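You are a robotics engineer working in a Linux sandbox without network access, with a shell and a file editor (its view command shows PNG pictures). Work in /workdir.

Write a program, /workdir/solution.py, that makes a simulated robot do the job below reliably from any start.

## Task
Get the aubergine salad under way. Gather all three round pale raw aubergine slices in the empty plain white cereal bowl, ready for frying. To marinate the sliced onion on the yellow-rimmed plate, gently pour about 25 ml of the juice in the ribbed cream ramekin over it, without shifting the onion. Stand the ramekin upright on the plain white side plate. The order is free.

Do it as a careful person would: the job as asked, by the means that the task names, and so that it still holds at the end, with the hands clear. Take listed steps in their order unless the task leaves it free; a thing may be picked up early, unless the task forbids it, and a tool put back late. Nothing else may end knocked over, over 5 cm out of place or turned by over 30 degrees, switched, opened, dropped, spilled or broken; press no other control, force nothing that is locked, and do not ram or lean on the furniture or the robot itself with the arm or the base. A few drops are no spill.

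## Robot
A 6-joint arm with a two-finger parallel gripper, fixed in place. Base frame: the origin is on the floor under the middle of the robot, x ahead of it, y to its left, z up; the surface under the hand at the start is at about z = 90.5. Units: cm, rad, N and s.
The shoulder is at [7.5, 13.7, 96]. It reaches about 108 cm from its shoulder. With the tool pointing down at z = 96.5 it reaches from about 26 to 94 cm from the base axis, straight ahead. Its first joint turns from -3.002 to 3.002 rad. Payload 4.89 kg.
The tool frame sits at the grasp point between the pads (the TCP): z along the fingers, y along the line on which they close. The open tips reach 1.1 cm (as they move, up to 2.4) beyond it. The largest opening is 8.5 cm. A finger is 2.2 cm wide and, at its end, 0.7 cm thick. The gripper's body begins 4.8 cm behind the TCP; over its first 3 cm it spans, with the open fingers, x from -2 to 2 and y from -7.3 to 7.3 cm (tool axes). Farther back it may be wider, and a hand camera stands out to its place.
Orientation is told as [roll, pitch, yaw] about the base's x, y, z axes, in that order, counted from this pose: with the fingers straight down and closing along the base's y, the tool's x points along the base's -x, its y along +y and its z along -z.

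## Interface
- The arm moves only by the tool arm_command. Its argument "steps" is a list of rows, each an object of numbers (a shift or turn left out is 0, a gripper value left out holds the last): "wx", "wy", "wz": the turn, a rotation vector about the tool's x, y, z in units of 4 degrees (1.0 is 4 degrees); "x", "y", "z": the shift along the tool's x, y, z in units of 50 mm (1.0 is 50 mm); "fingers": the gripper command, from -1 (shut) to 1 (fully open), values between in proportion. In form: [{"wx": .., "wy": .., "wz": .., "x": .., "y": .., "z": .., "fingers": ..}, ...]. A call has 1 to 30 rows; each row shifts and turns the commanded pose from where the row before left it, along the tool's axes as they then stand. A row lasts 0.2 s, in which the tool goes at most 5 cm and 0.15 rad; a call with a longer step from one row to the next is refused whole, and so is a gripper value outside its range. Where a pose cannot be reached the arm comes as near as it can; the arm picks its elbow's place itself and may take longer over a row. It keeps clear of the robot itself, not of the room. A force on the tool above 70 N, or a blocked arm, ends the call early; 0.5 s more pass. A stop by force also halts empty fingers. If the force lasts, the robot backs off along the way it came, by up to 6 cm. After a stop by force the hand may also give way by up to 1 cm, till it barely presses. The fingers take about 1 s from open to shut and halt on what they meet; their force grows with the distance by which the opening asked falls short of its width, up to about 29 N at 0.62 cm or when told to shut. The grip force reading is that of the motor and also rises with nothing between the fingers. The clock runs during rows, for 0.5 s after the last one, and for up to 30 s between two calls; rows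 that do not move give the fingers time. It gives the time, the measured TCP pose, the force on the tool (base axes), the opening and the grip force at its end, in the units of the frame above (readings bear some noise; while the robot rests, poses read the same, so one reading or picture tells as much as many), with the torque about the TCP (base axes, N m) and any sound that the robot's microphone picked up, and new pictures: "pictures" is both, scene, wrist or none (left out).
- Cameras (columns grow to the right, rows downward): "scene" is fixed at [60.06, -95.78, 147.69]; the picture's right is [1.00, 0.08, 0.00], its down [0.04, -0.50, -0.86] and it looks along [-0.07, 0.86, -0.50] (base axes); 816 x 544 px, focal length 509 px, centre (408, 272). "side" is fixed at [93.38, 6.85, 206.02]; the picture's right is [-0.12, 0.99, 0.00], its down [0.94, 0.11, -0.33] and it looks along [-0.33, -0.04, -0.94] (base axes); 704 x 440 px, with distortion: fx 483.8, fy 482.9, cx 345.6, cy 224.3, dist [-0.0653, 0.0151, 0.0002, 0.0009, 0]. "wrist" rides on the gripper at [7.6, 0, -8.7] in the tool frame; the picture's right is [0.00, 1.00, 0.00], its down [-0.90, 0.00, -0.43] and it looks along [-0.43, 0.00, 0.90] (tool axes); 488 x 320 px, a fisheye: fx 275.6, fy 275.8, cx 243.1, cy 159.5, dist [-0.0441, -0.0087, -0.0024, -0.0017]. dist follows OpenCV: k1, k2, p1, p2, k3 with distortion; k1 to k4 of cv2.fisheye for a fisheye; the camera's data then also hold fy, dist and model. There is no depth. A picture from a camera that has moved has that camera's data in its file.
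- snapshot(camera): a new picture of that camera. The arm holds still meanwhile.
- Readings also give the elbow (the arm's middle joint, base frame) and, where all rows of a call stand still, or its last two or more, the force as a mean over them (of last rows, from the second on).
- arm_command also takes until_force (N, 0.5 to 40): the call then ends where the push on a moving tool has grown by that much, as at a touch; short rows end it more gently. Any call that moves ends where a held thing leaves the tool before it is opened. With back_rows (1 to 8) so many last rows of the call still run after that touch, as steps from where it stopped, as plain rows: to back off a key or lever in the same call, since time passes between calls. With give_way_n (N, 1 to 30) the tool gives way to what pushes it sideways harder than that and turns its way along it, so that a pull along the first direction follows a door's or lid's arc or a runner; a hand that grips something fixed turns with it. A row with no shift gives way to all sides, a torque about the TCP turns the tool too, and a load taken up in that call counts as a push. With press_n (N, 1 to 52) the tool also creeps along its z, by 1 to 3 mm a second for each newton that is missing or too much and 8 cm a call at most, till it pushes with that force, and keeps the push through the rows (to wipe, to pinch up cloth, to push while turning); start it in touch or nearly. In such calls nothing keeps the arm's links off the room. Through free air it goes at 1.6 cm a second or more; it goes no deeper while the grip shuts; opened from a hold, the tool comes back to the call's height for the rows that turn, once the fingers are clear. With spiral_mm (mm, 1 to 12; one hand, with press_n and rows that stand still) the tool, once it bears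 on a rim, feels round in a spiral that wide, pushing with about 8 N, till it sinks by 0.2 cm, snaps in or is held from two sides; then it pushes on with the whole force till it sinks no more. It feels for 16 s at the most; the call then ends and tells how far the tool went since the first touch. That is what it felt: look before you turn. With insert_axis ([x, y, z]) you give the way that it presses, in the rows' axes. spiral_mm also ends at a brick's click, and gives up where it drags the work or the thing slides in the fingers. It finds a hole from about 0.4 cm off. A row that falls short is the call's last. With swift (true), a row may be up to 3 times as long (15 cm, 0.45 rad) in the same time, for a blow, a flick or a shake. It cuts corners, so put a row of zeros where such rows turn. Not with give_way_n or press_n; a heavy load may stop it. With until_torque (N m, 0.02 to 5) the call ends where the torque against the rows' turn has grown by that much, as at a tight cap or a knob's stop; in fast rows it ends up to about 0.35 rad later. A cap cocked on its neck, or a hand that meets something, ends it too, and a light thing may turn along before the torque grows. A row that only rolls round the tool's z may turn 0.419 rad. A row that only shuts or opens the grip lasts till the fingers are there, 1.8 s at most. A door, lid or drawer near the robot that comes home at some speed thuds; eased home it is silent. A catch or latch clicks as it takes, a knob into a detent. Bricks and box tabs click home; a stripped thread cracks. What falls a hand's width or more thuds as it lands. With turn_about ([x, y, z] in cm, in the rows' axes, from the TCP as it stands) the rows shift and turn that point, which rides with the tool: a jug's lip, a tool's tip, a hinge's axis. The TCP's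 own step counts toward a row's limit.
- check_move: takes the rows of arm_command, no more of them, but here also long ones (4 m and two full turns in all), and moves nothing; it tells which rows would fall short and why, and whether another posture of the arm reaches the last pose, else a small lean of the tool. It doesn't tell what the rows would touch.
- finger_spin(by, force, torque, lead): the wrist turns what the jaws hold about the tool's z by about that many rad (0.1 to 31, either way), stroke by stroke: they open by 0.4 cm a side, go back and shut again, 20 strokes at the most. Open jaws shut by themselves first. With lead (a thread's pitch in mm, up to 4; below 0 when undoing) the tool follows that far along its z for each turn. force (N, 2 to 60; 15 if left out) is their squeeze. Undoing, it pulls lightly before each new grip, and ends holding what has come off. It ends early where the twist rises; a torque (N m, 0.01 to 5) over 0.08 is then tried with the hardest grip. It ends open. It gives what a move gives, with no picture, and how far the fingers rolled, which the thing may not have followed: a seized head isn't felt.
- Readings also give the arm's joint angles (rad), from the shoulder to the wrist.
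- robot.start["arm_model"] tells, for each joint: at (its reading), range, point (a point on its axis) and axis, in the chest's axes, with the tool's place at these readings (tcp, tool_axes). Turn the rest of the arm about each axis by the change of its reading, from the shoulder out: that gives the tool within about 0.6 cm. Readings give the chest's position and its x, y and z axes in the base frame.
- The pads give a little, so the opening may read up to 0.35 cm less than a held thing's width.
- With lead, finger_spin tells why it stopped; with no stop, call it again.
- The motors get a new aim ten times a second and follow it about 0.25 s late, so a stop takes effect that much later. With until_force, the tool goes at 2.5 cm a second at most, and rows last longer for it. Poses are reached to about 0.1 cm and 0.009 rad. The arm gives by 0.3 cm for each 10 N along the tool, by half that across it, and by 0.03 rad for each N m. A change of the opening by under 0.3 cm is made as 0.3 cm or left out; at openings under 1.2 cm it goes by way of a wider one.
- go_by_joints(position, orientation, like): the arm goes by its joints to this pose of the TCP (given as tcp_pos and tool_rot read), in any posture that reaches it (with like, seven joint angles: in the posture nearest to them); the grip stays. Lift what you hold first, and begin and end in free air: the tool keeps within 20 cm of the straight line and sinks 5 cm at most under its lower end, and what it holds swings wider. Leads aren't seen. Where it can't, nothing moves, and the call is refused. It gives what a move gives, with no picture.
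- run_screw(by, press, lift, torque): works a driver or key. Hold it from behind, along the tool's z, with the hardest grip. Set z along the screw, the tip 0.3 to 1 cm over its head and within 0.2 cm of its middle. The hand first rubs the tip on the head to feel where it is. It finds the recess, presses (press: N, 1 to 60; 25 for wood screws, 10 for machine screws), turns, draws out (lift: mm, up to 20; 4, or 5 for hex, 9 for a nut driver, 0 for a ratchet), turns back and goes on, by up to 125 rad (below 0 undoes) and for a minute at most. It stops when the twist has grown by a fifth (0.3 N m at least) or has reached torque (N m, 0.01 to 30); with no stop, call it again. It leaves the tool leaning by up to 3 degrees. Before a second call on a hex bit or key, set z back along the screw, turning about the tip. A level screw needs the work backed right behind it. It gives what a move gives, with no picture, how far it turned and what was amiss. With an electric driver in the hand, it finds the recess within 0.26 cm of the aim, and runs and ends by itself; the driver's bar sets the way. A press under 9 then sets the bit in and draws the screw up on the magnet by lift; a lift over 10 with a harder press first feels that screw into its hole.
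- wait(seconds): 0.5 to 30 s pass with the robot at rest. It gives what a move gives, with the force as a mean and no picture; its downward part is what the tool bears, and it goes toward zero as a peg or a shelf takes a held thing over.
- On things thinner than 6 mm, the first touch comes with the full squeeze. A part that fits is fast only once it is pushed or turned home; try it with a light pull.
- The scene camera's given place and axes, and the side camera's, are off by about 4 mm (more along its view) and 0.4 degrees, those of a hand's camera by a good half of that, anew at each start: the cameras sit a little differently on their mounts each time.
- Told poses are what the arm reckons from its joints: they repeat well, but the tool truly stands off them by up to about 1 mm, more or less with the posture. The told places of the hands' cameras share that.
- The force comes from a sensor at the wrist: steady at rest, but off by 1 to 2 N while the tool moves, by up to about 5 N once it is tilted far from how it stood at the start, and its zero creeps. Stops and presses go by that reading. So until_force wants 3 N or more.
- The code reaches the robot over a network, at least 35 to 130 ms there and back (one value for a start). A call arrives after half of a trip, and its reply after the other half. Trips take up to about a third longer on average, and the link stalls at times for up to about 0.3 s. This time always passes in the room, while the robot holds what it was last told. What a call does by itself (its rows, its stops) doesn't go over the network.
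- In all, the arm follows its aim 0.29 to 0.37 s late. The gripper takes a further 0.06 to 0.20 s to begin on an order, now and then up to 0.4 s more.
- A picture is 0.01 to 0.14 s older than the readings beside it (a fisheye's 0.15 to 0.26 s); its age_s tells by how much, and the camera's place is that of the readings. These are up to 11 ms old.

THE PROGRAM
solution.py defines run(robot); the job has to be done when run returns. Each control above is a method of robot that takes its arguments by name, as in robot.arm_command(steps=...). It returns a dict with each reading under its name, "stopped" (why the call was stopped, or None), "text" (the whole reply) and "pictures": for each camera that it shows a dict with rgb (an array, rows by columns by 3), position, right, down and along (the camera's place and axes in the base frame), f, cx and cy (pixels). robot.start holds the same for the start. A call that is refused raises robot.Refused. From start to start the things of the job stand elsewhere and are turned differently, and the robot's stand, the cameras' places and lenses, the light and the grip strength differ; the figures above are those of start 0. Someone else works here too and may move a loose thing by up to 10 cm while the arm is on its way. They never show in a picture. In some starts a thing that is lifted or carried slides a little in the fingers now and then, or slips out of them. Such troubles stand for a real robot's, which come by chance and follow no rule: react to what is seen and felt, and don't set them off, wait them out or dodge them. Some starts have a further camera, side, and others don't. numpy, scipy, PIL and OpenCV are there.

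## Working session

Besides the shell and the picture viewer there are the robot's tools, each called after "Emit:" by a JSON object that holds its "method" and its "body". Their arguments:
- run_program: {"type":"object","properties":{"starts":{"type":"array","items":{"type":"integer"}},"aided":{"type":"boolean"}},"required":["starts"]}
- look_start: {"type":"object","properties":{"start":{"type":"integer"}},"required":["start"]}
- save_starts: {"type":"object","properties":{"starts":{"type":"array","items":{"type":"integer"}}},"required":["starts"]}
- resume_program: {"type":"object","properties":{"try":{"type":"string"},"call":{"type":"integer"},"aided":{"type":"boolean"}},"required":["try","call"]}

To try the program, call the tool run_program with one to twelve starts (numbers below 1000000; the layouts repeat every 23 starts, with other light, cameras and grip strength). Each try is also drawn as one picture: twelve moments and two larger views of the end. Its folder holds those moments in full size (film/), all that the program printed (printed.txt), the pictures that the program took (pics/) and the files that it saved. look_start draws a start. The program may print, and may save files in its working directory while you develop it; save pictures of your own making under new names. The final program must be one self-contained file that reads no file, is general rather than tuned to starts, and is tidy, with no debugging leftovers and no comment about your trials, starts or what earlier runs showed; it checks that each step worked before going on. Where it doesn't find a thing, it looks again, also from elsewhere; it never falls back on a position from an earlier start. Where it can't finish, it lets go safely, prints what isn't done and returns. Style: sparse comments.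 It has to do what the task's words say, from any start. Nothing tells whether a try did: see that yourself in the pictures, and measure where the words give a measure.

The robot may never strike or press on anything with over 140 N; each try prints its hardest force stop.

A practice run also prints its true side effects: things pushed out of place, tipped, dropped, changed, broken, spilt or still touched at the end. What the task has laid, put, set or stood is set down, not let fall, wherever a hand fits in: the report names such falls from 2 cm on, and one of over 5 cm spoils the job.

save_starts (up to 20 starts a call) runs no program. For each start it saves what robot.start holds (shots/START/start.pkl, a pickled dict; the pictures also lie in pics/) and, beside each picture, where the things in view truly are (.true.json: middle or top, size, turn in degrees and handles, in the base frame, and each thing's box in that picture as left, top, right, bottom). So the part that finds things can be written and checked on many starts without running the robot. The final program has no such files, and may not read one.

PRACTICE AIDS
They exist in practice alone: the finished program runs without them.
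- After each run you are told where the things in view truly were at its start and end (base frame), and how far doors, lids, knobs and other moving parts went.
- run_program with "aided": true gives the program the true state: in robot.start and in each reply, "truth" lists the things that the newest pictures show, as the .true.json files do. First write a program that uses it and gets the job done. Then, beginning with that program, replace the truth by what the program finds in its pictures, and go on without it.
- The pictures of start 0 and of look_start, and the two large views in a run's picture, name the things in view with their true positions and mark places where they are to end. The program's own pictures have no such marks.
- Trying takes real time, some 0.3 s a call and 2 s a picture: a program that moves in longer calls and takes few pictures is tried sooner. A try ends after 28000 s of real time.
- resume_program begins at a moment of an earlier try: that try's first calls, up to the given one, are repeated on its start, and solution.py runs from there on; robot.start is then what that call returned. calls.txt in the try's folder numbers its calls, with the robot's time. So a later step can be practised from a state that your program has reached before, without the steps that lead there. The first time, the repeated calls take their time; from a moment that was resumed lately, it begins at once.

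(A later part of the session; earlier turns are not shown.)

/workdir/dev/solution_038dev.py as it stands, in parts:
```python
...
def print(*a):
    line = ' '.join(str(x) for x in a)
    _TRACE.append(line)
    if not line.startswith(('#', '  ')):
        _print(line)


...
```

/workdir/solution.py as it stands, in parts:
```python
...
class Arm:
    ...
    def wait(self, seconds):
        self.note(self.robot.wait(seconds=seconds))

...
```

```bash
cd /workdir; cat src/a_head.py; cat src/d_cup.py
```

```text
"""Aubergine slices into the bowl, 25 ml of juice over the onion, the ramekin onto the side plate."""
import copy
from collections import namedtuple

import cv2
import numpy as np
from scipy.ndimage import gaussian_filter1d, map_coordinates, maximum_filter
from scipy.optimize import brentq, least_squares
from scipy.spatial.transform import Rotation

DOWN = np.diag([-1.0, 1.0, -1.0])
UP = np.array([0.0, 0.0, 1.0])
COUNTER = 90.5
AREA = ((25.0, 105.0), (-70.0, 80.0))
REACH = 90.0
OPEN = 8.5
EYE = np.array([7.6, 0.0, -8.7])
PORTION = 25.0

Dish = namedtuple('Dish', 'radius height')
DISHES = {
    'ramekin': Dish(4.47, 4.6),
    'bowl': Dish(7.45, 6.8),
    'side plate': Dish(9.95, 2.0),
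    'onion plate': Dish(11.6, 2.6),
    'other dish': Dish(8.1, 4.6),
}
SLICE_COUNT = 3
SLICE_AXES = np.array([5.15, 4.13])
SLICE_THICKNESS = 0.6
Slice = namedtuple('Slice', 'xy yaw axes')


class Unfinished(Exception):
    """A step cannot be done."""


class Retry(Exception):
    """A grasp missed or the held thing is gone; the step starts over."""


def turn(axis, angle):
    return Rotation.from_rotvec(np.asarray(axis, float) * angle).as_matrix()


def unit(v):
    return v / (np.linalg.norm(v, axis=-1, keepdims=True) + 1e-12)


def at(xy, z):
    return np.array([xy[0], xy[1], z], float)


def gap(a, b):
    return float(np.hypot(a[0] - b[0], a[1] - b[1]))


def yaw_of(rot):
    return np.arctan2(-rot[0, 1], rot[1, 1])


def spokes(count):
    angle = np.arange(count) * 2 * np.pi / count
    return np.stack([np.cos(angle), np.sin(angle), np.zeros(count)], -1)


def tip_reach(opening):
    """How far the finger tips stand beyond the TCP; they swing on 5.75 cm links."""
    return np.sqrt(5.75 ** 2 - (3.7 - (OPEN - opening) / 2) ** 2) - 3.3




# ---------------------------------------------------------------- the ramekin and its juice

class Cup:
    """The ramekin as a body of revolution: top is the middle of its mouth, axis points up out of it.

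    depth is how far below the mouth the juice's level plane crosses the axis;
    GAUGE is the ml that the ramekin holds for each cubic cm of this simple shape.
    """
    RIM, BEAD = 4.31, 0.22
    FOOT, FOOT_DEPTH, FOOT_ROUND = 4.0, 4.46, 0.3
    BORE, TAPER = 4.09, 0.1
    FLOOR = 3.8
    WALL = 4.15
    GAUGE = 1.125

    def __init__(self, top, axis=UP, depth=2.4):
        self.top, self.axis, self.depth = np.array(top, float), unit(np.array(axis, float)), depth

    def moved(self, rot, shift):
        return Cup(rot @ self.top + shift, rot @ self.axis, self.depth)

    def lean(self):
        return np.arccos(np.clip(self.axis[2], -1, 1))

    def tilt(self):
        return np.arctan2(-self.axis[1], self.axis[2])

    def radials(self, count):
        first = unit(np.cross([0.0, 1.0, 0.0], self.axis))
        return spokes(count)[:, :2] @ np.array([first, np.cross(self.axis, first)])

    def hull(self):
        out = self.radials(24)
        return np.concatenate([self.top + (self.RIM + self.BEAD) * out,
                               self.top - DISHES['ramekin'].height * self.axis + self.WALL * out])

    def _outline(self, eye, out, radius, depth, rounding, side):
        """Where the line of sight grazes a rounded ring, on its outer (1) or inner (-1) side."""
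        core = self.top + radius * out - depth * self.axis
        sight = core - eye
        normal = side * unit(np.sum(sight * out, 1)[:, None] * self.axis - (sight @ self.axis)[:, None] * out)
        return core + rounding * normal, normal

    def curves(self, eye, count=120):
        """Outer rim, inner rim, foot and shore line: points, tangents, the way to the dark side, visibility."""
        out = self.radials(count)
        level = self.top[2] - self.depth * self.axis[2]
        down = (self.top[2] + self.BORE * out[:, 2] - level) / (self.axis[2] + self.TAPER * out[:, 2])
        shore = self.top + (self.BORE - self.TAPER * down)[:, None] * out - down[:, None] * self.axis
        outer, outer_dark = self._outline(eye, out, self.RIM, self.BEAD, self.BEAD, 1)
        inner, inner_dark = self._outline(eye, out, self.RIM, self.BEAD, self.BEAD, -1)
        foot, foot_dark = self._outline(eye, out, self.FOOT, self.FOOT_DEPTH, self.FOOT_ROUND, 1)
        facing = np.sum(unit(eye - outer) * (out - self.TAPER * self.axis), 1)
        behind = inner + (inner - eye) * ((level - inner[:, 2]) / (inner[:, 2] - eye[2]))[:, None]
        through = shore + (eye - shore) * (down / ((eye - shore) @ self.axis))[:, None]
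        return (np.concatenate([outer, inner, foot, shore]), np.tile(np.cross(self.axis, out), (4, 1)),
                np.concatenate([outer_dark, inner_dark, foot_dark, -out]),
                np.array([facing < -0.04,
                          np.linalg.norm(behind - self.top + self.depth * self.axis, axis=1) < 3.6,
                          facing > 0.12,
                          np.linalg.norm(through - self.top, axis=1) < 3.85]))


def fit_cup(view, guess, shift, lean, reaches=(10, 5, 3), sink=1.0):
    """Fits place, lean and juice level; gives the cup and, for each curve, the share found on an edge."""
    across = guess.radials(4)[:2]
    slack = np.array([shift, shift, shift, lean, lean, sink])

    def cup(v):
        return Cup(guess.top + v[:3], guess.axis + v[3:5] @ across, guess.depth + v[5])

    values = np.zeros(6)
    for reach in reaches:
        points, tangent, dark, visible = cup(values).curves(view.eye)
        found, normal, height = view.edges(view.grey, points, (tangent, dark), reach)
        visible = visible.ravel() & view.sees(view.project(points))
        weight = np.clip((height - 2) / 6, 0, 1) * visible

        def misfit(v):
            return np.sum((view.project(cup(v).curves(view.eye)[0]) - found) * normal, 1)

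        values = least_squares(lambda v: np.r_[misfit(v) * weight, v / slack], values, loss='cauchy',
                               f_scale=max(0.5, reach / 5), x_scale=[1, 1, 1, 0.2, 0.2, 1], max_nfev=15).x
    hits = ((abs(misfit(values)) < 1.2) & (weight > 0)).reshape(4, -1).sum(1)
    return cup(values), hits / np.maximum(visible.reshape(4, -1).sum(1), 8)


def find_cup(view, near):
    """The upright ramekin in a close view, or None; on a white plate it shows by its dark juice."""
    radius, height = DISHES['ramekin']
    rim, area = COUNTER + height + 0.2, around(near, 12)
    for xy in ring_peaks(view, rim, radius, area, 2) + ring_peaks(view, rim - 2, 3.7, area, 2, -1) + [near]:
        cup, (outer, _, _, shore) = fit_cup(view, Cup(at(xy, rim), depth=2.6), 0.7, 0.04, (14, 7, 4, 3))
        if min(outer, shore) > 0.6 and abs(cup.top[2] - rim) < 1.3 and cup.lean() < 0.15 and 0.6 < cup.depth < 3.9:
            return cup
    return None


def slide_of(view, cup):
    """How far the held ramekin has slid along the fingers, going by the edges of its rim and foot."""
    slides = np.arange(-0.4, 2.2, 0.05)
    scores = []
    for slide in slides:
        points, _, dark, visible = cup.moved(np.eye(3), slide * view.rot[:, 2]).curves(view.eye)
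        inside, outside = (view.project(points + side * dark).reshape(4, -1, 2)[:3] for side in (-0.09, 0.09))
        bright, dim = (map_coordinates(view.grey, [p[..., 1], p[..., 0]], order=1) + 5 for p in (inside, outside))
        use = visible[:3] & view.sees(inside) & view.sees(outside)
        contrast = np.clip((bright - dim) / (bright + dim), 0, 0.3) * use
        scores.append(contrast.sum(1) / np.maximum(use.sum(1), 8) @ [0.5, 1.5, 1.0])
    return slides[np.argmax(scores)]


def juice_ml(depth, lean):
    down = (np.arange(200) + 0.5) * Cup.FLOOR / 200
    radius = Cup.BORE - Cup.TAPER * down
    dry = np.clip((depth - down) / max(np.tan(lean), 0.01) / radius, -1, 1)
    return np.mean(radius ** 2 * (np.arccos(dry) - dry * np.sqrt(1 - dry ** 2))) * Cup.FLOOR * Cup.GAUGE


def brim_tilt(ml):
    """The tilt that leaves so much juice in; it stands half a mm over the lip, and lags behind in a steep tip."""
    still = brentq(lambda tilt: juice_ml(Cup.WALL * np.tan(tilt) - 0.05 / np.cos(tilt), tilt) - max(ml, 1.0), 0.0, 1.5)
    return still + 0.13 * max(0.0, still - 0.535)
```

```bash
cd /workdir; ls runs | tail -8; d=$(ls -d runs/039_start3101); sed -n '130,152p' $d/calls.txt | cut -c1-260; cat src/e_arm.py; cat dev/x14.py; cat dev/scan.py
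```

```text
043_start3
043_start4
043_start5
043_start6
043_start7
043_start8
043_start9
044_start3101
130 195.3 s arm_command
131 200.3 s arm_command
132 202.0 s arm_command
133 203.1 s wait
134 203.2 s snapshot
135 206.6 s arm_command
136 207.6 s wait
137 207.7 s snapshot
138 213.7 s arm_command
139 215.3 s wait
140 219.4 s arm_command
141 221.2 s arm_command
142 226.1 s arm_command
143 228.6 s arm_command
144 230.0 s wait
145 231.1 s wait
146 231.1 s snapshot
147 233.9 s arm_command
148 239.4 s arm_command
149 241.4 s arm_command
150 242.4 s wait
151 242.5 s snapshot
152 244.9 s arm_command


# ---------------------------------------------------------------- moving

class Arm:
    """Moves in the base frame; while something is held, still_holds() is asked after each call."""

    def __init__(self, robot):
        self.robot = robot
        self.still_holds = None
        self.eye_error = 0.0
        self.note(robot.start)

    def note(self, reply):
        self.tcp = np.array(reply['tcp_pos'], float)
        self.rot = Rotation.from_euler('xyz', reply['tool_rot']).as_matrix() @ DOWN
        self.opening, self.squeeze = reply['gripper_width'], reply['finger_force']
        return reply.get('stopped')

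    def rows(self, poses):
        tcp, rot, rows = self.tcp, self.rot, []
        for next_tcp, next_rot in poses:
            shift = rot.T @ (next_tcp - tcp) / 5
            twist = Rotation.from_matrix(rot.T @ next_rot).as_rotvec() / np.radians(4)
            rows.append(dict(zip(('x', 'y', 'z', 'wx', 'wy', 'wz'), map(float, [*shift, *twist]))))
            tcp, rot = next_tcp, next_rot
        return rows

    def follow(self, poses, opening=None, **options):
        for first in range(0, len(poses), 30):
            rows = self.rows(poses[first:first + 30])
            if opening is not None:
                rows[0]['fingers'] = 2 * opening / OPEN - 1
            stopped = self.note(self.robot.arm_command(steps=rows, **options))
            if self.still_holds and not self.still_holds():
                self.still_holds = None
                raise Retry('it slipped out of the fingers')
            if stopped:
                return stopped
        return None

    def line(self, tcp, rot, step, eased):
        twist = Rotation.from_matrix(self.rot.T @ rot).as_rotvec()
        if abs(yaw_of(rot) - yaw_of(self.rot)) > np.pi:
            twist -= 2 * np.pi * unit(twist)  # the short way round is beyond the wrist's stop
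        length = max(np.linalg.norm(tcp - self.tcp) / step, np.linalg.norm(twist) / min(0.14, 0.05 * step), 1)
        share = np.linspace(0, 1, int(np.ceil(length * (1.5 if eased else 1))) + 1)[1:]
        if eased:
            share = share ** 2 * (3 - 2 * share)
        return [(self.tcp + s * (tcp - self.tcp), self.rot @ turn(twist, s)) for s in share]

    def move(self, tcp, rot=None, step=4.8, opening=None):
        """A smooth straight move through free air, at most step cm a row."""
        rot = self.rot if rot is None else rot
        for _ in range(2):
            stopped = self.follow(self.line(tcp, rot, step, True), opening)
            if np.linalg.norm(self.tcp - tcp) < 1.0:
                return
        raise Unfinished(stopped or f'{np.round(tcp)} is out of reach')

    def lower(self, tcp, rot=None, step=0.5, force=5):
        """Goes slowly towards tcp and tells whether it met something."""
        poses = self.line(tcp, self.rot if rot is None else rot, step, False)
        return bool(self.follow(poses, until_force=force))

    def grip(self, opening):
        self.still_holds = None
        self.note(self.robot.arm_command(steps=[{'fingers': 2 * opening / OPEN - 1}, {'x': 0.0}, {'x': 0.0}]))

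    def wait(self, seconds):
        self.note(self.robot.wait(seconds=seconds))

    def mean_squeeze(self):
        readings = []
        for _ in range(4):
            self.wait(0.5)
            readings.append(self.squeeze)
        return np.mean(readings)

    def look(self):
        self.wait(0.5)
        picture = self.robot.snapshot(camera='wrist')['pictures']['wrist']
        return View(picture, self.tcp, self.rot, self.opening, self.eye_error)


def hand_points(tcp, rot, opening):
    behind, across, sideways = np.meshgrid(np.linspace(0, 7.5, 16), np.linspace(-1, 1, 9), [-1, 0, 1])
    span = np.interp(behind, [0, 2.4, 4.3, 7.0], [*(opening / 2 + np.array([0.75, 1.4, 3.2])), 7.3])
    points = [sideways * np.where(behind < 4.3, 1.1, 2.0), across * span, tip_reach(opening) - behind]
    return tcp + np.reshape(points, (3, -1)).T @ rot.T


def room(points, things):
    """The least gap between the points and things, narrower at the foot, that are given as (middle, radius, height)."""
    least = np.inf
    for xy, radius, height in things:
        above = points[:, 2] - COUNTER - height
        beside = np.linalg.norm(points[:, :2] - xy, axis=1) - radius - 0.3 * np.minimum(above, 0)
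        least = min(least, np.maximum(above, beside).min())
    return least


def over_slice(target, rot, distance):
    """The TCP that far back along the fingers from the counter; leaning fingers grip near their lower corner."""
    lean = abs(rot[2, 0])
    return at(target.xy, COUNTER + (0.9 - 2.2 * lean) * lean) - rot @ [2.2 * lean, 0.0, distance]


def width_across(target, rot):
    askew = yaw_of(rot) - target.yaw
    axes = np.maximum(target.axes, SLICE_AXES)
    return np.hypot(*(axes * [np.sin(askew), np.cos(askew)])) + 0.2 * abs(np.sin(2 * askew))


def _run(robot):
    arm = Arm(robot)
    arm.move(np.array([66., 0, 120]), DOWN, opening=OPEN)
    r = robot.snapshot(camera='wrist')
    plate = [np.array(t['centre'][:2]) for t in r['truth'] if t['name'] == 'yellow-rimmed plate'][0]
    scan(robot, arm, plate)
    print('end')


SCAN = [(-6.5, -2.5), (-5.8, 0.5), (-4, 2.7), (-2.2, 1.8), (0.4, 5.2), (2.9, 4.2), (6, 1.3), (5.3, -1.0), (3.2, 0.4), (3.2, -2.0), (3.3, -4.2), (1.4, -4.0),
        (-2.6, -4.3), (-3.5, -1.5), (1.6, -3.9, 1.0), (0.3, -2.1, 1.0), (3.8, -0.5, 1.0)]


def scan(robot, arm, plate):
    found = []
    arm.move(at(arm.tcp, 106), DOWN, opening=OPEN)
    arm.move(at(plate + [0, 0], 106), DOWN)
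    for xy in SCAN:
        arm.move(at(plate + xy[:2], 95.6), turn(UP, xy[2] * 1.3 if len(xy) > 2 else 0) @ DOWN)
        r = robot.snapshot(camera='wrist')
        for t in r['truth']:
            if gap(t['centre'], plate) < 10 and 'plate' not in t['name'] and t['name'] != 'ramekin':
                t = dict(t, centre=[round(t['centre'][0] - plate[0], 1), round(t['centre'][1] - plate[1], 1), t['centre'][2]])
                if t not in found:
                    found.append(t)
    arm.move(at(plate + [1, 0], 103), DOWN)
    arm.look()
    arm.move(np.array([45., -45, 125]), turn([0, 1, 0], 0.9) @ DOWN)
    _pickle.dump((plate, found), open('heap.pkl', 'wb'))
    return found
```

```bash
cd /workdir; cat dev/x17.py; cat dev/hook.py | head -60; ls runs/044_start3101 runs/044_start3101/pics; cat runs/044_start3101/calls.txt | tail -8
```

```text
def _run(robot):
    robot.snapshot(camera='wrist')
    robot.snapshot(camera='scene')
    robot.wait(seconds=1.0)
    robot.snapshot(camera='wrist')
    robot.snapshot(camera='scene')


# ---- development logging
import pickle as _pickle, traceback as _tb, sys as _sys
np.set_printoptions(linewidth=200, precision=2, suppress=True)
_LOG = []
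_TRACE = []
_print = print


def print(*a):
    line = ' '.join(str(x) for x in a)
    _TRACE.append(line)
    if not line.startswith(('#', '  ')):
        _print(line)


class _Spy:
    def __init__(s, robot):
        s.r, s.start, s.Refused, s.last, s.n = robot, robot.start, robot.Refused, robot.start, 0

    def __getattr__(s, name):
        def call(**k):
            r = getattr(s.r, name)(**k)
            s.n += 1
            who = '>'.join(f.name for f in _tb.extract_stack()[:-1] if f.name in vars(Cook) and f.name not in ('with_ramekin', 'gather_slices'))
            if name == 'snapshot':
                _LOG.append(dict(tag=who.replace('>look', '').split('>')[-1], who=who, cam=k['camera'], pic=r['pictures'][k['camera']],
                                 state={a: b for a, b in s.last.items() if a != 'pictures'}, truth=r.get('truth'), call=s.n))
                print(f'#{s.n} pic {len(_LOG) - 1} {who}')
            elif name == 'check_move':
                print(f'#{s.n} check', r)
            else:
                s.last = r
                odd = 'reach' in r['text'] or r['stopped']
                if name != 'wait' or odd:
                    print(f"#{s.n} t{r['time_s']} {who} n{len(k.get('steps', []))} p{r['tcp_pos']} r{r['tool_rot']} F{r['force']} w{r['gripper_width']} g{r['finger_force']}",
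                          ('STOP ' + str(r['stopped'])[:150]) if r['stopped'] else '', r['text'][:200] if 'reach' in r['text'] else '')
                if 'sound' in r['text'] or 'heard' in r['text']:
                    print('   TEXT', r['text'].replace('\n', ' | ')[:600])
            return r
        return call


_run = run


def run(robot):
    try:
        _run(_Spy(robot))
    finally:
        _pickle.dump(_LOG, open('log.pkl', 'wb'))
        open('trace.txt', 'w').write('\n'.join(_TRACE) + '\n')
runs/044_start3101:
calls.txt
film
film.png
log.pkl
pics
printed.txt
solution.py
trace.txt

runs/044_start3101/pics:
169_wrist.json
169_wrist.png
170_scene.json
170_scene.png
172_wrist.json
172_wrist.png
173_scene.json
173_scene.png
136 207.6 s wait
137 207.7 s snapshot
138 213.7 s arm_command
139 213.8 s snapshot
140 213.9 s snapshot
141 215.5 s wait
142 215.5 s snapshot
143 215.6 s snapshot
```

```bash
cd /workdir; cat > dev/x18.py <<'EOF'


def _run(robot):
    robot.wait(seconds=1.0)
    robot.snapshot(camera='wrist')
    robot.wait(seconds=3.0)
    robot.snapshot(camera='wrist')
    robot.wait(seconds=3.0)
    robot.snapshot(camera='wrist')
    robot.wait(seconds=3.0)
    robot.snapshot(camera='wrist')
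    robot.snapshot(camera='scene')
EOF
cat src/*.py dev/hook.py dev/x18.py > solution.py
```

```text
(no output)
```

Emit:
{"method": "resume_program", "body": {"try": "039_start3101", "call": 138}}

```text
start 3101: the program ran to its end; ended at 226 s after 9 calls; force stops 0; side effects: ramekin tipped; ramekin is still touched; picture: runs/045_start3101/film.png
truly, at the start (base frame, cm): raw aubergine slice middle [59.8, 11.9, 90.8], turned 7.0 degrees; cereal bowl middle [53.2, 42.7, 93.9], turned 79.0 degrees; raw aubergine slice middle [62.2, 22.1, 90.8], turned -174.0 degrees; raw aubergine slice middle [38.9, 40.8, 90.8], turned 0.0 degrees; ramekin middle [45.2, 11.5, 92.8], turned 90.0 degrees; yellow-rimmed plate middle [77.8, 7.8, 91.8], turned -90.0 degrees; side plate middle [49.6, -26.6, 91.5], turned 104.0 degrees; green chilli slice middle [70.8, 5.3, 91.7], turned -109.0 degrees; onion heart middle [72.2, 5.1, 92.0], turned -48.0 degrees; inner onion layer middle [72.5, 5.1, 92.0], turned -48.0 degrees; middle onion layer middle [72.7, 5.1, 91.9], turned -48.0 degrees; outer onion layer middle [73.0, 5.2, 91.9], turned -48.0 degrees; outer onion layer middle [73.6, 2.9, 91.5], turned 126.0 degrees; outer onion layer middle [73.1, 8.9, 92.0], turned 100.0 degrees
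truly, at the end (base frame, cm): raw aubergine slice middle [53.3, 42.6, 92.7], turned 5.0 degrees; cereal bowl middle [53.2, 42.7, 93.9], turned 79.0 degrees; ramekin middle [78.6, 5.8, 98.1], turned 87.0 degrees; yellow-rimmed plate middle [77.8, 7.8, 91.8], turned -90.0 degrees; side plate middle [49.6, -26.6, 91.5], turned 104.0 degrees; outer onion layer middle [79.5, 7.5, 92.0], turned -145.0 degrees; onion heart middle [81.5, 7.9, 92.1], turned -5.0 degrees; middle onion layer middle [81.7, 8.3, 92.2], turned -5.0 degrees; outer onion layer middle [76.3, 6.9, 91.8], turned 111.0 degrees; outer onion layer middle [81.8, 8.4, 92.2], turned -5.0 degrees; outer onion layer middle [75.4, 4.3, 92.1], turned 42.0 degrees; middle onion layer middle [75.5, 4.0, 92.1], turned 42.0 degrees; outer onion layer middle [80.3, 4.7, 91.7], turned -73.0 degrees; onion sliver middle [83.2, 7.8, 92.2], turned -10.0 degrees; onion heart middle [75.0, 7.0, 91.7], turned -163.0 degrees; inner onion layer middle [74.9, 6.8, 91.7], turned -163.0 degrees
```

```bash
cd /workdir; ls runs/045_start3101/pics; python3 - <<'EOF'
import glob, cv2, numpy as np
fs=sorted(glob.glob('runs/045_start3101/pics/*wrist.png'))
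ims=[cv2.resize(cv2.imread(f),None,fx=1.6,fy=1.6,interpolation=cv2.INTER_CUBIC) for f in fs]
cv2.imwrite('dev/a.png',np.vstack([np.hstack(ims[:2]),np.hstack(ims[2:4])]))
EOF
```

```text
170_wrist.json
170_wrist.png
173_wrist.json
173_wrist.png
175_wrist.json
175_wrist.png
177_wrist.json
177_wrist.png
178_scene.json
178_scene.png
```

View /workdir/dev/a.png

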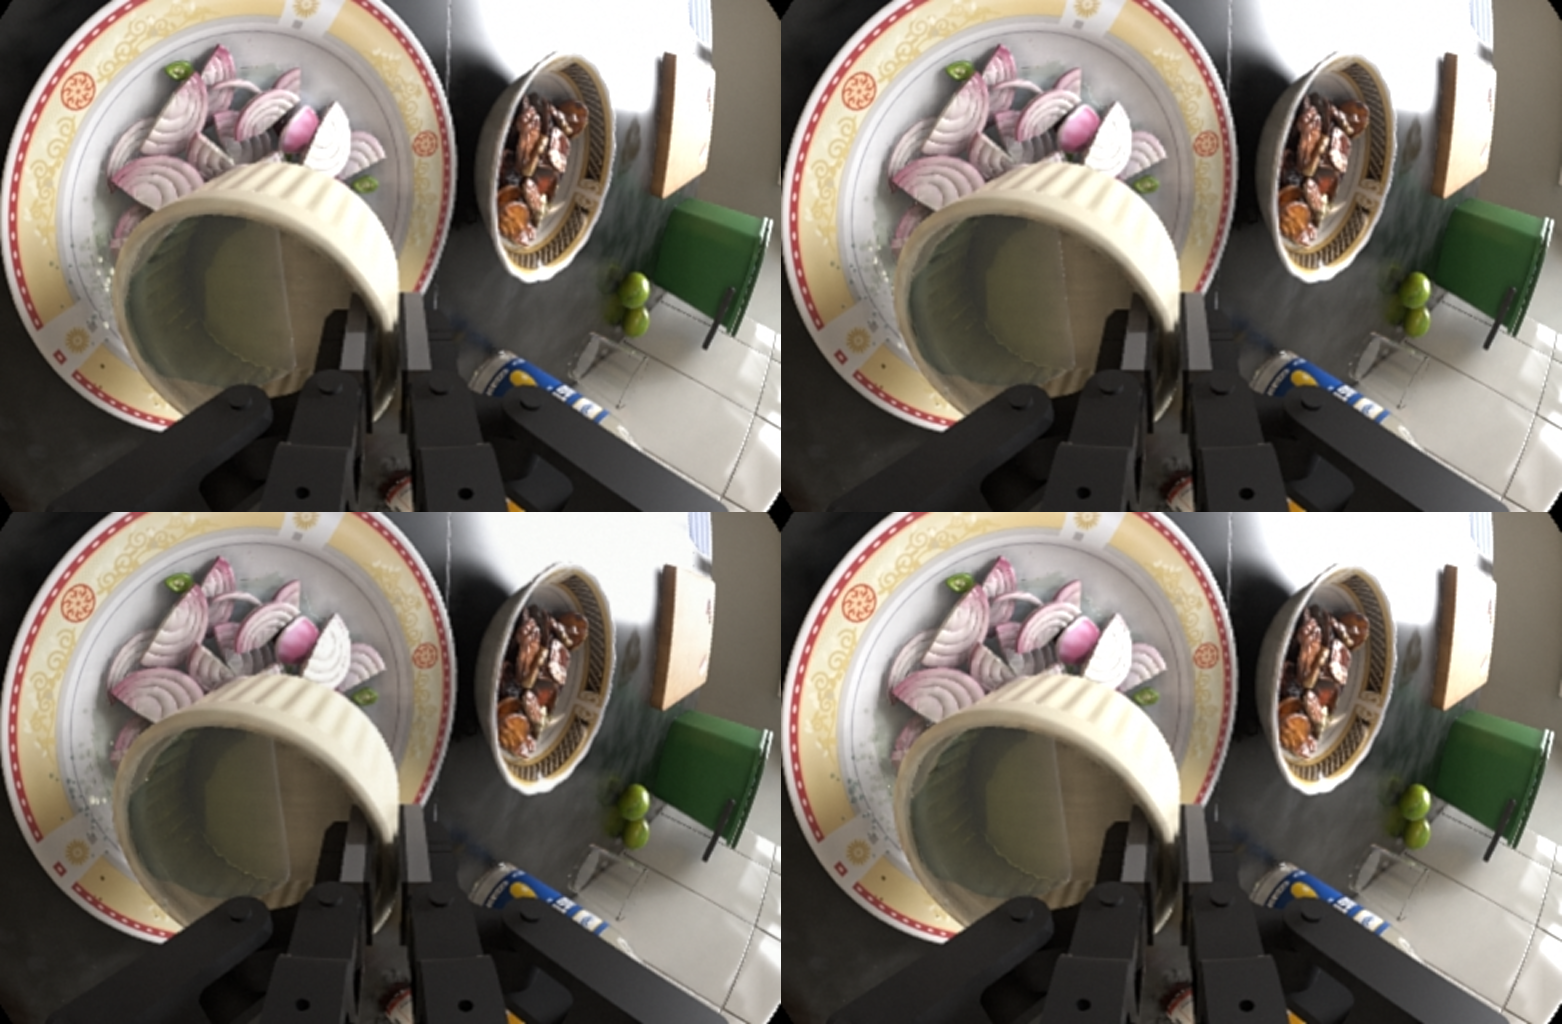

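```bash
cd /workdir; cat > dev/x18.py <<'EOF'


def _run(robot):
    robot.snapshot(camera='wrist')
    robot.snapshot(camera='scene')
    robot.wait(seconds=2.0)
    robot.snapshot(camera='wrist')
    robot.wait(seconds=4.0)
    robot.snapshot(camera='wrist')
    robot.snapshot(camera='scene')
EOF
cat src/*.py dev/hook.py dev/x18.py > solution.py
```

```text
(no output)
```

Emit:
{"method": "resume_program", "body": {"try": "039_start3101", "call": 140}}

```text
start 3101: the program ran to its end; ended at 227 s after 7 calls; force stops 0; side effects: onion heart tipped; onion layer tipped; onion layer tipped; onion layer tipped; onion sliver tipped; onion sliver tipped; picture: runs/046_start3101/film.png
truly, at the start (base frame, cm): raw aubergine slice middle [59.8, 11.9, 90.8], turned 7.0 degrees; cereal bowl middle [53.2, 42.7, 93.9], turned 79.0 degrees; raw aubergine slice middle [62.2, 22.1, 90.8], turned -174.0 degrees; raw aubergine slice middle [38.9, 40.8, 90.8], turned 0.0 degrees; ramekin middle [45.2, 11.5, 92.8], turned 90.0 degrees; yellow-rimmed plate middle [77.8, 7.8, 91.8], turned -90.0 degrees; side plate middle [49.6, -26.6, 91.5], turned 104.0 degrees; green chilli slice middle [70.8, 5.3, 91.7], turned -109.0 degrees; onion heart middle [72.2, 5.1, 92.0], turned -48.0 degrees; inner onion layer middle [72.5, 5.1, 92.0], turned -48.0 degrees; middle onion layer middle [72.7, 5.1, 91.9], turned -48.0 degrees; outer onion layer middle [73.0, 5.2, 91.9], turned -48.0 degrees; outer onion layer middle [73.6, 2.9, 91.5], turned 126.0 degrees; outer onion layer middle [73.1, 8.9, 92.0], turned 100.0 degrees
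truly, at the end (base frame, cm): raw aubergine slice middle [53.3, 42.6, 92.7], turned 5.0 degrees; cereal bowl middle [53.2, 42.7, 93.9], turned 79.0 degrees; ramekin middle [78.5, 8.2, 97.4], turned 88.0 degrees; yellow-rimmed plate middle [77.8, 7.8, 91.8], turned -90.0 degrees; side plate middle [49.6, -26.6, 91.5], turned 104.0 degrees; onion sliver middle [78.9, 12.3, 92.0], turned -41.0 degrees; outer onion layer middle [78.5, 9.3, 92.3], turned 31.0 degrees; outer onion layer middle [78.3, 12.2, 91.7], turned 9.0 degrees; middle onion layer middle [78.5, 9.1, 92.2], turned 31.0 degrees; middle onion layer middle [78.2, 12.0, 91.6], turned 9.0 degrees; onion sliver middle [77.0, 10.6, 92.0], turned 108.0 degrees; inner onion layer middle [78.1, 11.7, 91.6], turned 9.0 degrees; inner onion layer middle [78.4, 8.9, 92.0], turned 31.0 degrees; onion sliver middle [80.5, 12.6, 91.6], turned -54.0 degrees; outer onion layer middle [75.2, 12.1, 91.8], turned -54.0 degrees; onion heart middle [76.6, 13.2, 91.5], turned 95.0 degrees
```

```bash
cd /workdir; ls runs/046_start3101/pics runs/046_start3101/film; cat runs/046_start3101/trace.txt; python3 - <<'EOF'
import glob, cv2, numpy as np
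fs=sorted(glob.glob('runs/046_start3101/pics/*wrist.png'))
ims=[cv2.resize(cv2.imread(f),None,fx=1.6,fy=1.6,interpolation=cv2.INTER_CUBIC) for f in fs]
sc=cv2.imread(sorted(glob.glob('runs/046_start3101/pics/*scene.png'))[0])
print(sc.shape)
import json
c=json.load(open(sorted(glob.glob('runs/046_start3101/pics/*scene.json'))[0]))
print(c)
p=np.array([77.8,7.8,94])-np.array(c['position'])
u=c['cx']+c['f']*p@c['right']/(p@c['along']); v=c['cy']+c['f']*p@c['down']/(p@c['along'])
h,w=ims[0].shape[:2]
crop=cv2.resize(sc[int(v)-42:int(v)+42,int(u)-64:int(u)+64],(w,h),interpolation=cv2.INTER_CUBIC)
cv2.imwrite('dev/a.png',np.vstack([np.hstack(ims[:2]),np.hstack([ims[2],crop])]))
EOF
```

```text
runs/046_start3101/film:
00_208s.png
01_208s.png
02_219s.png
03_219s.png
04_219s.png
05_220s.png
06_220s.png
07_227s.png
08_227s.png
09_227s.png
10_227s.png
11_227s.png

runs/046_start3101/pics:
172_wrist.json
172_wrist.png
173_scene.json
173_scene.png
175_wrist.json
175_wrist.png
177_wrist.json
177_wrist.png
178_scene.json
178_scene.png
#1 pic 0 
#2 pic 1 
#4 pic 2 
#6 pic 3 
#7 pic 4 
(544, 816, 3)
{'position': [99.76, -72.41, 129.89], 'right': [0.8005, 0.5993, 0.0], 'down': [0.1881, -0.2512, -0.9495], 'along': [-0.5691, 0.7601, -0.3138], 'f': 651.3, 'cx': 408.0, 'cy': 272.0, 'age_s': 0.024}
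```

View /workdir/dev/a.png

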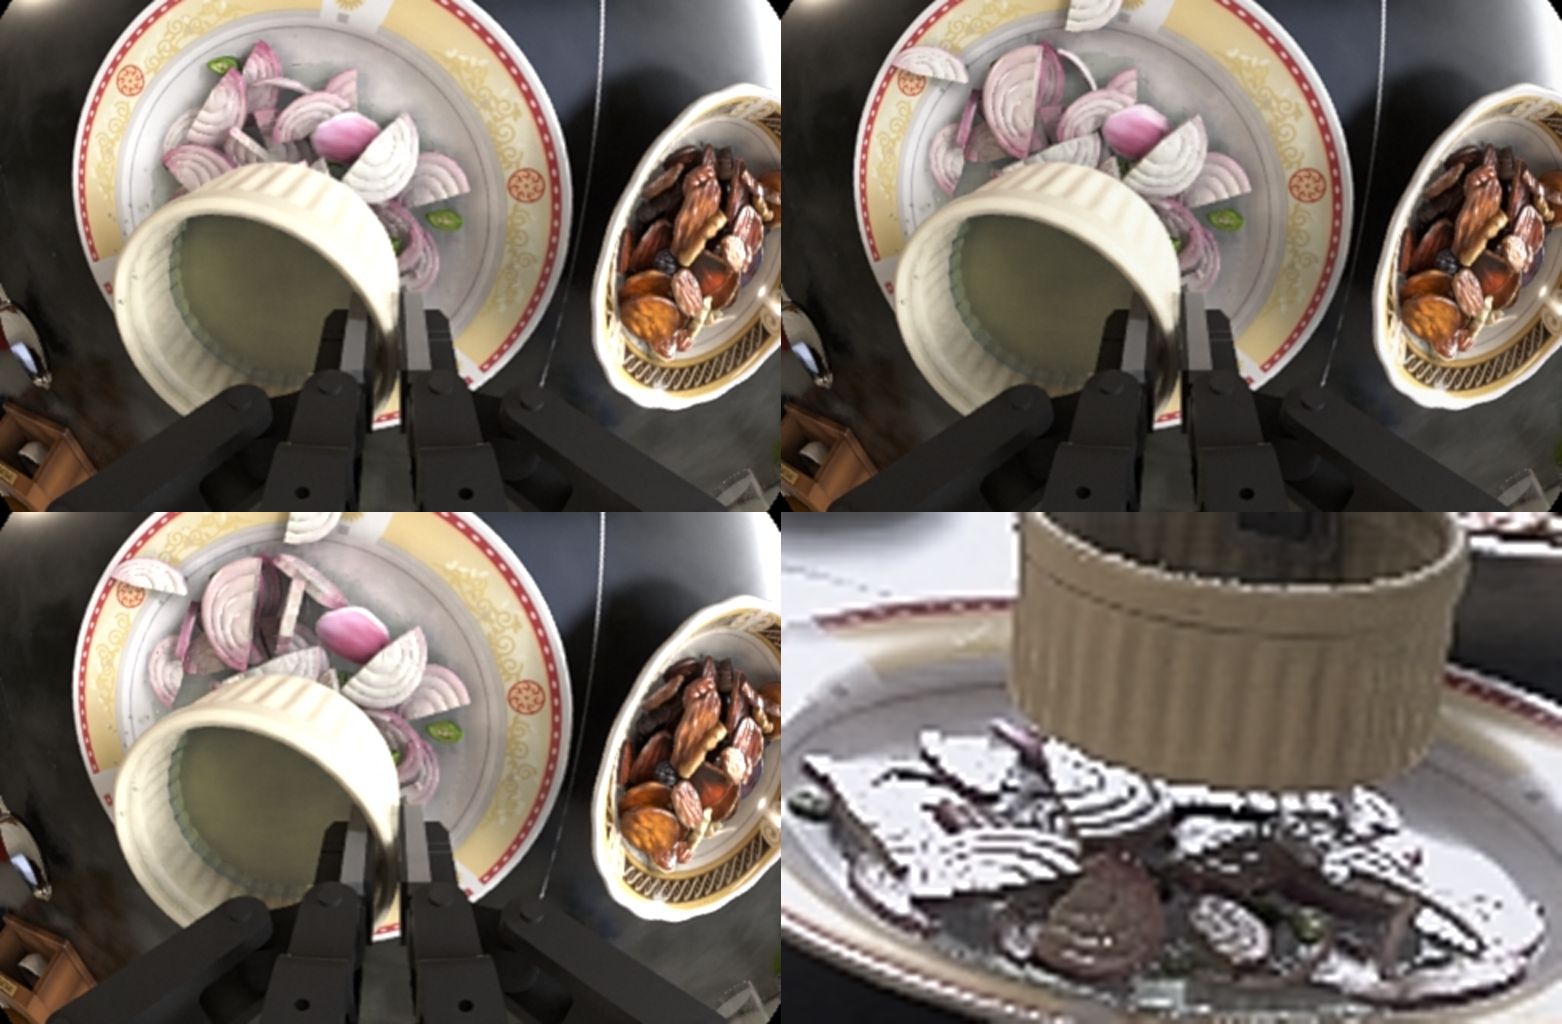

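```bash
cd /workdir; cat > dev/x18.py <<'EOF'


def _run(robot):
    import time
    for k in range(24):
        r = robot.snapshot(camera='wrist')
        print('  t', r.get('time_s'), r['text'][:80])
        time.sleep(0.03)
EOF
cat src/*.py dev/hook.py dev/x18.py > solution.py
```

```text
(no output)
```

Emit:
{"method": "resume_program", "body": {"try": "039_start3101", "call": 140}}

```text
start 3101: the program ran to its end; ended at 222 s after 24 calls; force stops 0; side effects: onion heart tipped; onion layer tipped; onion layer tipped; onion layer tipped; onion sliver tipped; onion sliver tipped; picture: runs/047_start3101/film.png
truly, at the start (base frame, cm): raw aubergine slice middle [59.8, 11.9, 90.8], turned 7.0 degrees; cereal bowl middle [53.2, 42.7, 93.9], turned 79.0 degrees; raw aubergine slice middle [62.2, 22.1, 90.8], turned -174.0 degrees; raw aubergine slice middle [38.9, 40.8, 90.8], turned 0.0 degrees; ramekin middle [45.2, 11.5, 92.8], turned 90.0 degrees; yellow-rimmed plate middle [77.8, 7.8, 91.8], turned -90.0 degrees; side plate middle [49.6, -26.6, 91.5], turned 104.0 degrees; green chilli slice middle [70.8, 5.3, 91.7], turned -109.0 degrees; onion heart middle [72.2, 5.1, 92.0], turned -48.0 degrees; inner onion layer middle [72.5, 5.1, 92.0], turned -48.0 degrees; middle onion layer middle [72.7, 5.1, 91.9], turned -48.0 degrees; outer onion layer middle [73.0, 5.2, 91.9], turned -48.0 degrees; outer onion layer middle [73.6, 2.9, 91.5], turned 126.0 degrees; outer onion layer middle [73.1, 8.9, 92.0], turned 100.0 degrees
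truly, at the end (base frame, cm): raw aubergine slice middle [53.3, 42.6, 92.7], turned 5.0 degrees; cereal bowl middle [53.2, 42.7, 93.9], turned 79.0 degrees; ramekin middle [78.5, 8.2, 97.4], turned 88.0 degrees; yellow-rimmed plate middle [77.8, 7.8, 91.8], turned -90.0 degrees; side plate middle [49.6, -26.6, 91.5], turned 104.0 degrees; onion sliver middle [78.9, 12.3, 92.0], turned -41.0 degrees; outer onion layer middle [78.5, 9.3, 92.3], turned 31.0 degrees; outer onion layer middle [78.3, 12.2, 91.7], turned 9.0 degrees; middle onion layer middle [78.5, 9.1, 92.2], turned 31.0 degrees; middle onion layer middle [78.2, 12.0, 91.6], turned 9.0 degrees; onion sliver middle [77.0, 10.6, 92.0], turned 108.0 degrees; inner onion layer middle [78.1, 11.7, 91.6], turned 9.0 degrees; inner onion layer middle [78.4, 8.9, 92.1], turned 31.0 degrees; onion sliver middle [80.5, 12.6, 91.6], turned -55.0 degrees; outer onion layer middle [75.2, 12.1, 91.9], turned -52.0 degrees; middle onion layer middle [75.0, 12.0, 91.9], turned -52.0 degrees
```

```bash
cd /workdir; tail -25 runs/047_start3101/calls.txt | awk '{printf "%s ",$2}'; python3 - <<'EOF'
import glob, cv2, numpy as np
fs=sorted(glob.glob('runs/047_start3101/pics/*wrist.png'))
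ims=[cv2.resize(cv2.imread(f)[0:150,50:270],None,fx=1.5,fy=1.5,interpolation=cv2.INTER_CUBIC) for f in fs]
for k,im in enumerate(ims): cv2.putText(im,str(k),(5,20),0,0.7,(0,255,0),2)
cv2.imwrite('dev/a.png',np.vstack([np.hstack(ims[i:i+5]) for i in range(0,20,5)]))
EOF
```

```text
219.4 219.5 219.6 219.7 219.8 219.9 220.0 220.1 220.2 220.3 220.5 220.6 220.7 220.8 220.9 221.0 221.1 221.2 221.3 221.4 221.6 221.7 221.8 221.9 222.0 
```

View /workdir/dev/a.png

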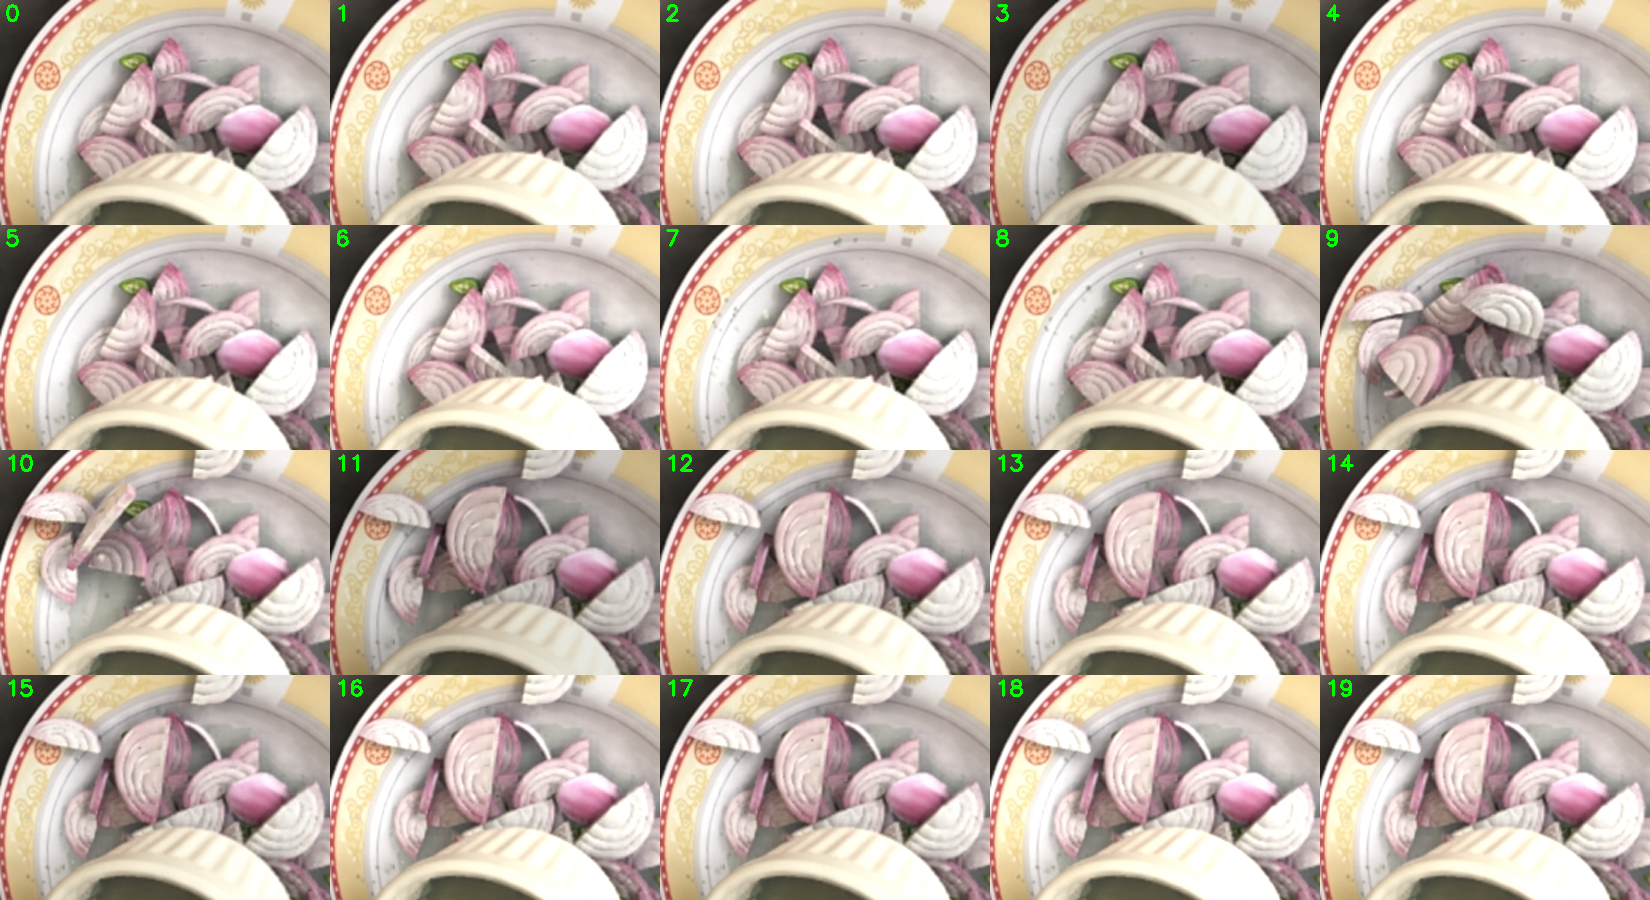

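```bash
cd /workdir/dev; cat heaptab.py; cat x16.py v.py; for n in 040 041 042 043; do echo == $n; ls ../runs | grep -c ^$n; python3 heaptab.py $n 2>&1 | tail -14 | cut -c1-200; done
```

```text
from heapcmp import *
import re
cols=[8,36,58,61,63,65,64,39,35,31,68,57,54,46]+[n for n,t in enumerate(base) if n>=80 and ('sliver' in t['name'] or 'chilli' in t['name'])]
print(' '*46,' '.join(f'{c:3d}' for c in cols),' worst other')
rows=[]
for pat in sys.argv[1:]:
  for d in glob.glob(f'/workdir/runs/{pat}*/heap.pkl'):
    o,miss,extra=compare(pickle.load(open(d,'rb'))[1]); o={k[0]:k for k in o}
    name=re.sub(r'np.float64|[ ()]','',open(d.replace('heap.pkl','printed.txt')).read().strip().split('\n')[-1])
    rest=[k for k in o.values() if k[0] not in cols and not (base[k[0]]['name'][:5] in ('inner','middl','onion') and 'sliver' not in base[k[0]]['name'] and any(c in o and o[c][2]==k[2] for c in cols))]
    w=max(rest,key=lambda k:abs(k[2])); y=max(o.values(),key=lambda k:abs(k[3])); m=max(o.values(),key=lambda k:k[1])
    rows.append(f"{name[:40]:40s} {d.split('/')[-2].split('start')[1]:>5s} "+' '.join(f"{o[c][2]:3d}" if c in o else '  .' for c in cols)+f"  {w[0]}:{w[2]} yaw {y[0]}:{y[3]:.0f} mv {m[0]}:{m[1]:.1f}")
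print('\n'.join(sorted(rows)))


def _run(robot):
    cook = Cook(robot)
    arm = cook.arm
    for t in robot.start['truth']:
        kind = {'ramekin': 'ramekin', 'yellow-rimmed plate': 'onion plate', 'cereal bowl': 'bowl', 'side plate': 'side plate'}.get(t['name'])
        if kind:
            cook.dishes[kind] = np.array(t['centre'][:2])
    layout = int(np.argmin([gap(cook.dishes['ramekin'], xy) for xy in LAYOUTS]))
    x, y, h, rate = variant = VARIANTS[layout]

    def pour_pose(plate, tilt):
        foot = at(plate + [x, y], COUNTER + h + max(0, 4.8 - h) * max(0.0, 1 - tilt / 0.45))
        return cook.cup_pose(foot + turn([1, 0, 0], tilt) @ [0.0, Cup.FOOT, Cup.FOOT_DEPTH], tilt)

    tip = cook.tip
    cook.pour_pose = pour_pose
    cook.tip = lambda plate, tilt, r: tip(plate, tilt, rate if r == 0.6 else r)
    plate = cook.place_of('onion plate').copy()
    cook.take_ramekin()
    left = cook.measure_juice()
    cook.pour(left, 24.0)
    after = cook.measure_juice()
    cook.set_down(COUNTER)
    scan(robot, arm, plate)
    print(variant, round(left - after))
A, B, C, D, E = (0.7, -3.7), (-2.4, -2.8), (-4.6, -3.6), (0.5, 5.3), (-2.4, 5.3)
VARIANTS = [s + (6.3, 0.6) for s in (A, (6.5, -1.2), A, (3.3, 3.8), A, B, B, C, C, D, E, E)]
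== 040
1
                                                 8  36  58  61  63  65  64  39  35  31  68  57  54  46  82  91  95  96 102  worst other
<run_path>.Unfinished:[53.-47.125.]isout  3101 -15   9  12   5 -40 -13  20  49   1 150   9   0   1   0   .  23 -41  59 102  24:149 yaw 80:-143 mv 23:4.3
== 041
1
                                                 8  36  58  61  63  65  64  39  35  31  68  57  54  46  82  91  95  96 102  worst other
<run_path>.Unfinished:[63.-52.125.]isout 69707  -9   9  14   8   8  58  -2  -6   .  63  -3   0   1  -1   0   0 -33  -6   .  24:62 yaw 72:-141 mv 72:2.9
== 042
6
                                                 8  36  58  61  63  65  64  39  35  31  68  57  54  46  82  91  95  96 102  worst other
now6122.4                                14202 -10  -1  -1  -1   3   9  -1   3   .  -3  -1   0   1   0  -1  -7 -21  -3   .  19:-9 yaw 95:-5 mv 36:0.4
now7122.5                                 2003  -9  -1  -1   1   1  10  -1  -2   .   0  -1   0   1   0   0   0  -2  -1   .  19:-6 yaw 19:-2 mv 40:0.2
now7425.4                                 3101  -9  -1  -1   1   1   9  -1  -2   .   0  -1   .   1   0   0   0  -4  -2   .  19:-9 yaw 19:-3 mv 36:0.2
now7921.2                                69707 -17  -2  -2  -2   3   9  -1  -4   .  -1  -1   0   1   0  -1  -6 -20  -3   .  19:-9 yaw 95:-5 mv 36:0.4
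now8025.9                                13577  -5  -1  -1   1   1   9  -1  -2   .   1  -1   .   1   0   0  -1  -3  -1   .  19:-7 yaw 19:-3 mv 103:0.2
now8125.3                                35791 -11  -2  -2  -1   3   8  -1  -4   .   0  -1   0   1  -1  -1  -6  -5  -2   .  19:-9 yaw 19:-4 mv 36:0.4
== 043
12
                                                 8  36  58  61  63  65  64  39  35  31  68  57  54  46  82  91  95  96 102  worst other
-2.4,-2.8,6.3,0.623                          5 -11  -1  -1   1   1   9  -1  -2   .   0  -1   .   1   0   0   1  -2  -1   .  19:-9 yaw 19:-3 mv 21:0.2
-2.4,-2.8,6.3,0.625                          6 -10   9  12  11   5   7  -2 -48   1  -6  -1   0   2  -2  -1 -10  -6  -2   .  75:25 yaw 75:-141 mv 45:2.5
-2.4,5.3,6.3,0.623                          10 -15  -1  -1   1   1   9  -1  -2   1   0  -1   0   1   0   0   1  -2  -1   0  50:91 yaw 50:-36 mv 50:0.9
-2.4,5.3,6.3,0.623                          11 -11  -1  -1  -1   1  11  -1  -2   0   1  -1   .   1   0   0   0  -2  -1   0  1:-15 yaw 46:-3 mv 46:0.8
-4.6,-3.6,6.3,0.620                          8  -3   0   0   0   0   9  -1  -2   0   1  -1   0   1   0   0   2  -1  -1   0  19:-7 yaw 19:-2 mv 40:0.2
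-4.6,-3.6,6.3,0.624                          7  -4  -1  -1   1   1   9  -1  -2   .   1  -1   .   1   0   0   4  -2  -1   1  19:-8 yaw 27:-14 mv 26:0.4
0.5,5.3,6.3,0.627                            9 -10  -1  -1   1   1   9  -1  -2   1   0  -1   .   9  -3   0   0  -2  -1   0  50:157 yaw 50:-142 mv 50:1.9
0.7,-3.7,6.3,0.620                           2  -8  -1  -1   1   1  10  -1  -5   .   0  -1   .   1   0   0   0  -2  -1   .  19:-6 yaw 39:5 mv 40:0.2
0.7,-3.7,6.3,0.623                           0  -6  -1  -1   1   1   9  -1   .   .   0  -1   .   1   0   0   0  -2  -1   .  19:-7 yaw 20:-3 mv 21:0.2
0.7,-3.7,6.3,0.628                           4  -4  -1  -1   0   0  10  -1  -8   0   1  -1   0   0  -1   0   0  -3  -1   .  19:-5 yaw 39:5 mv 62:0.2
3.3,3.8,6.3,0.627                            3 -15  -6  -6  39  14  11  -6  -6   1   0  -1   0 -73  -6  -1  -6 -13  -2   0  0:-11 yaw 74:-167 mv 62:5.4
6.5,-1.2,6.3,0.622                           1  -7  -1  -1   1   1   9  -1  -2   1   1  -1   .   1   0   0   0  -2  -1   0  19:-7 yaw 19:-2 mv 40:0.2
```

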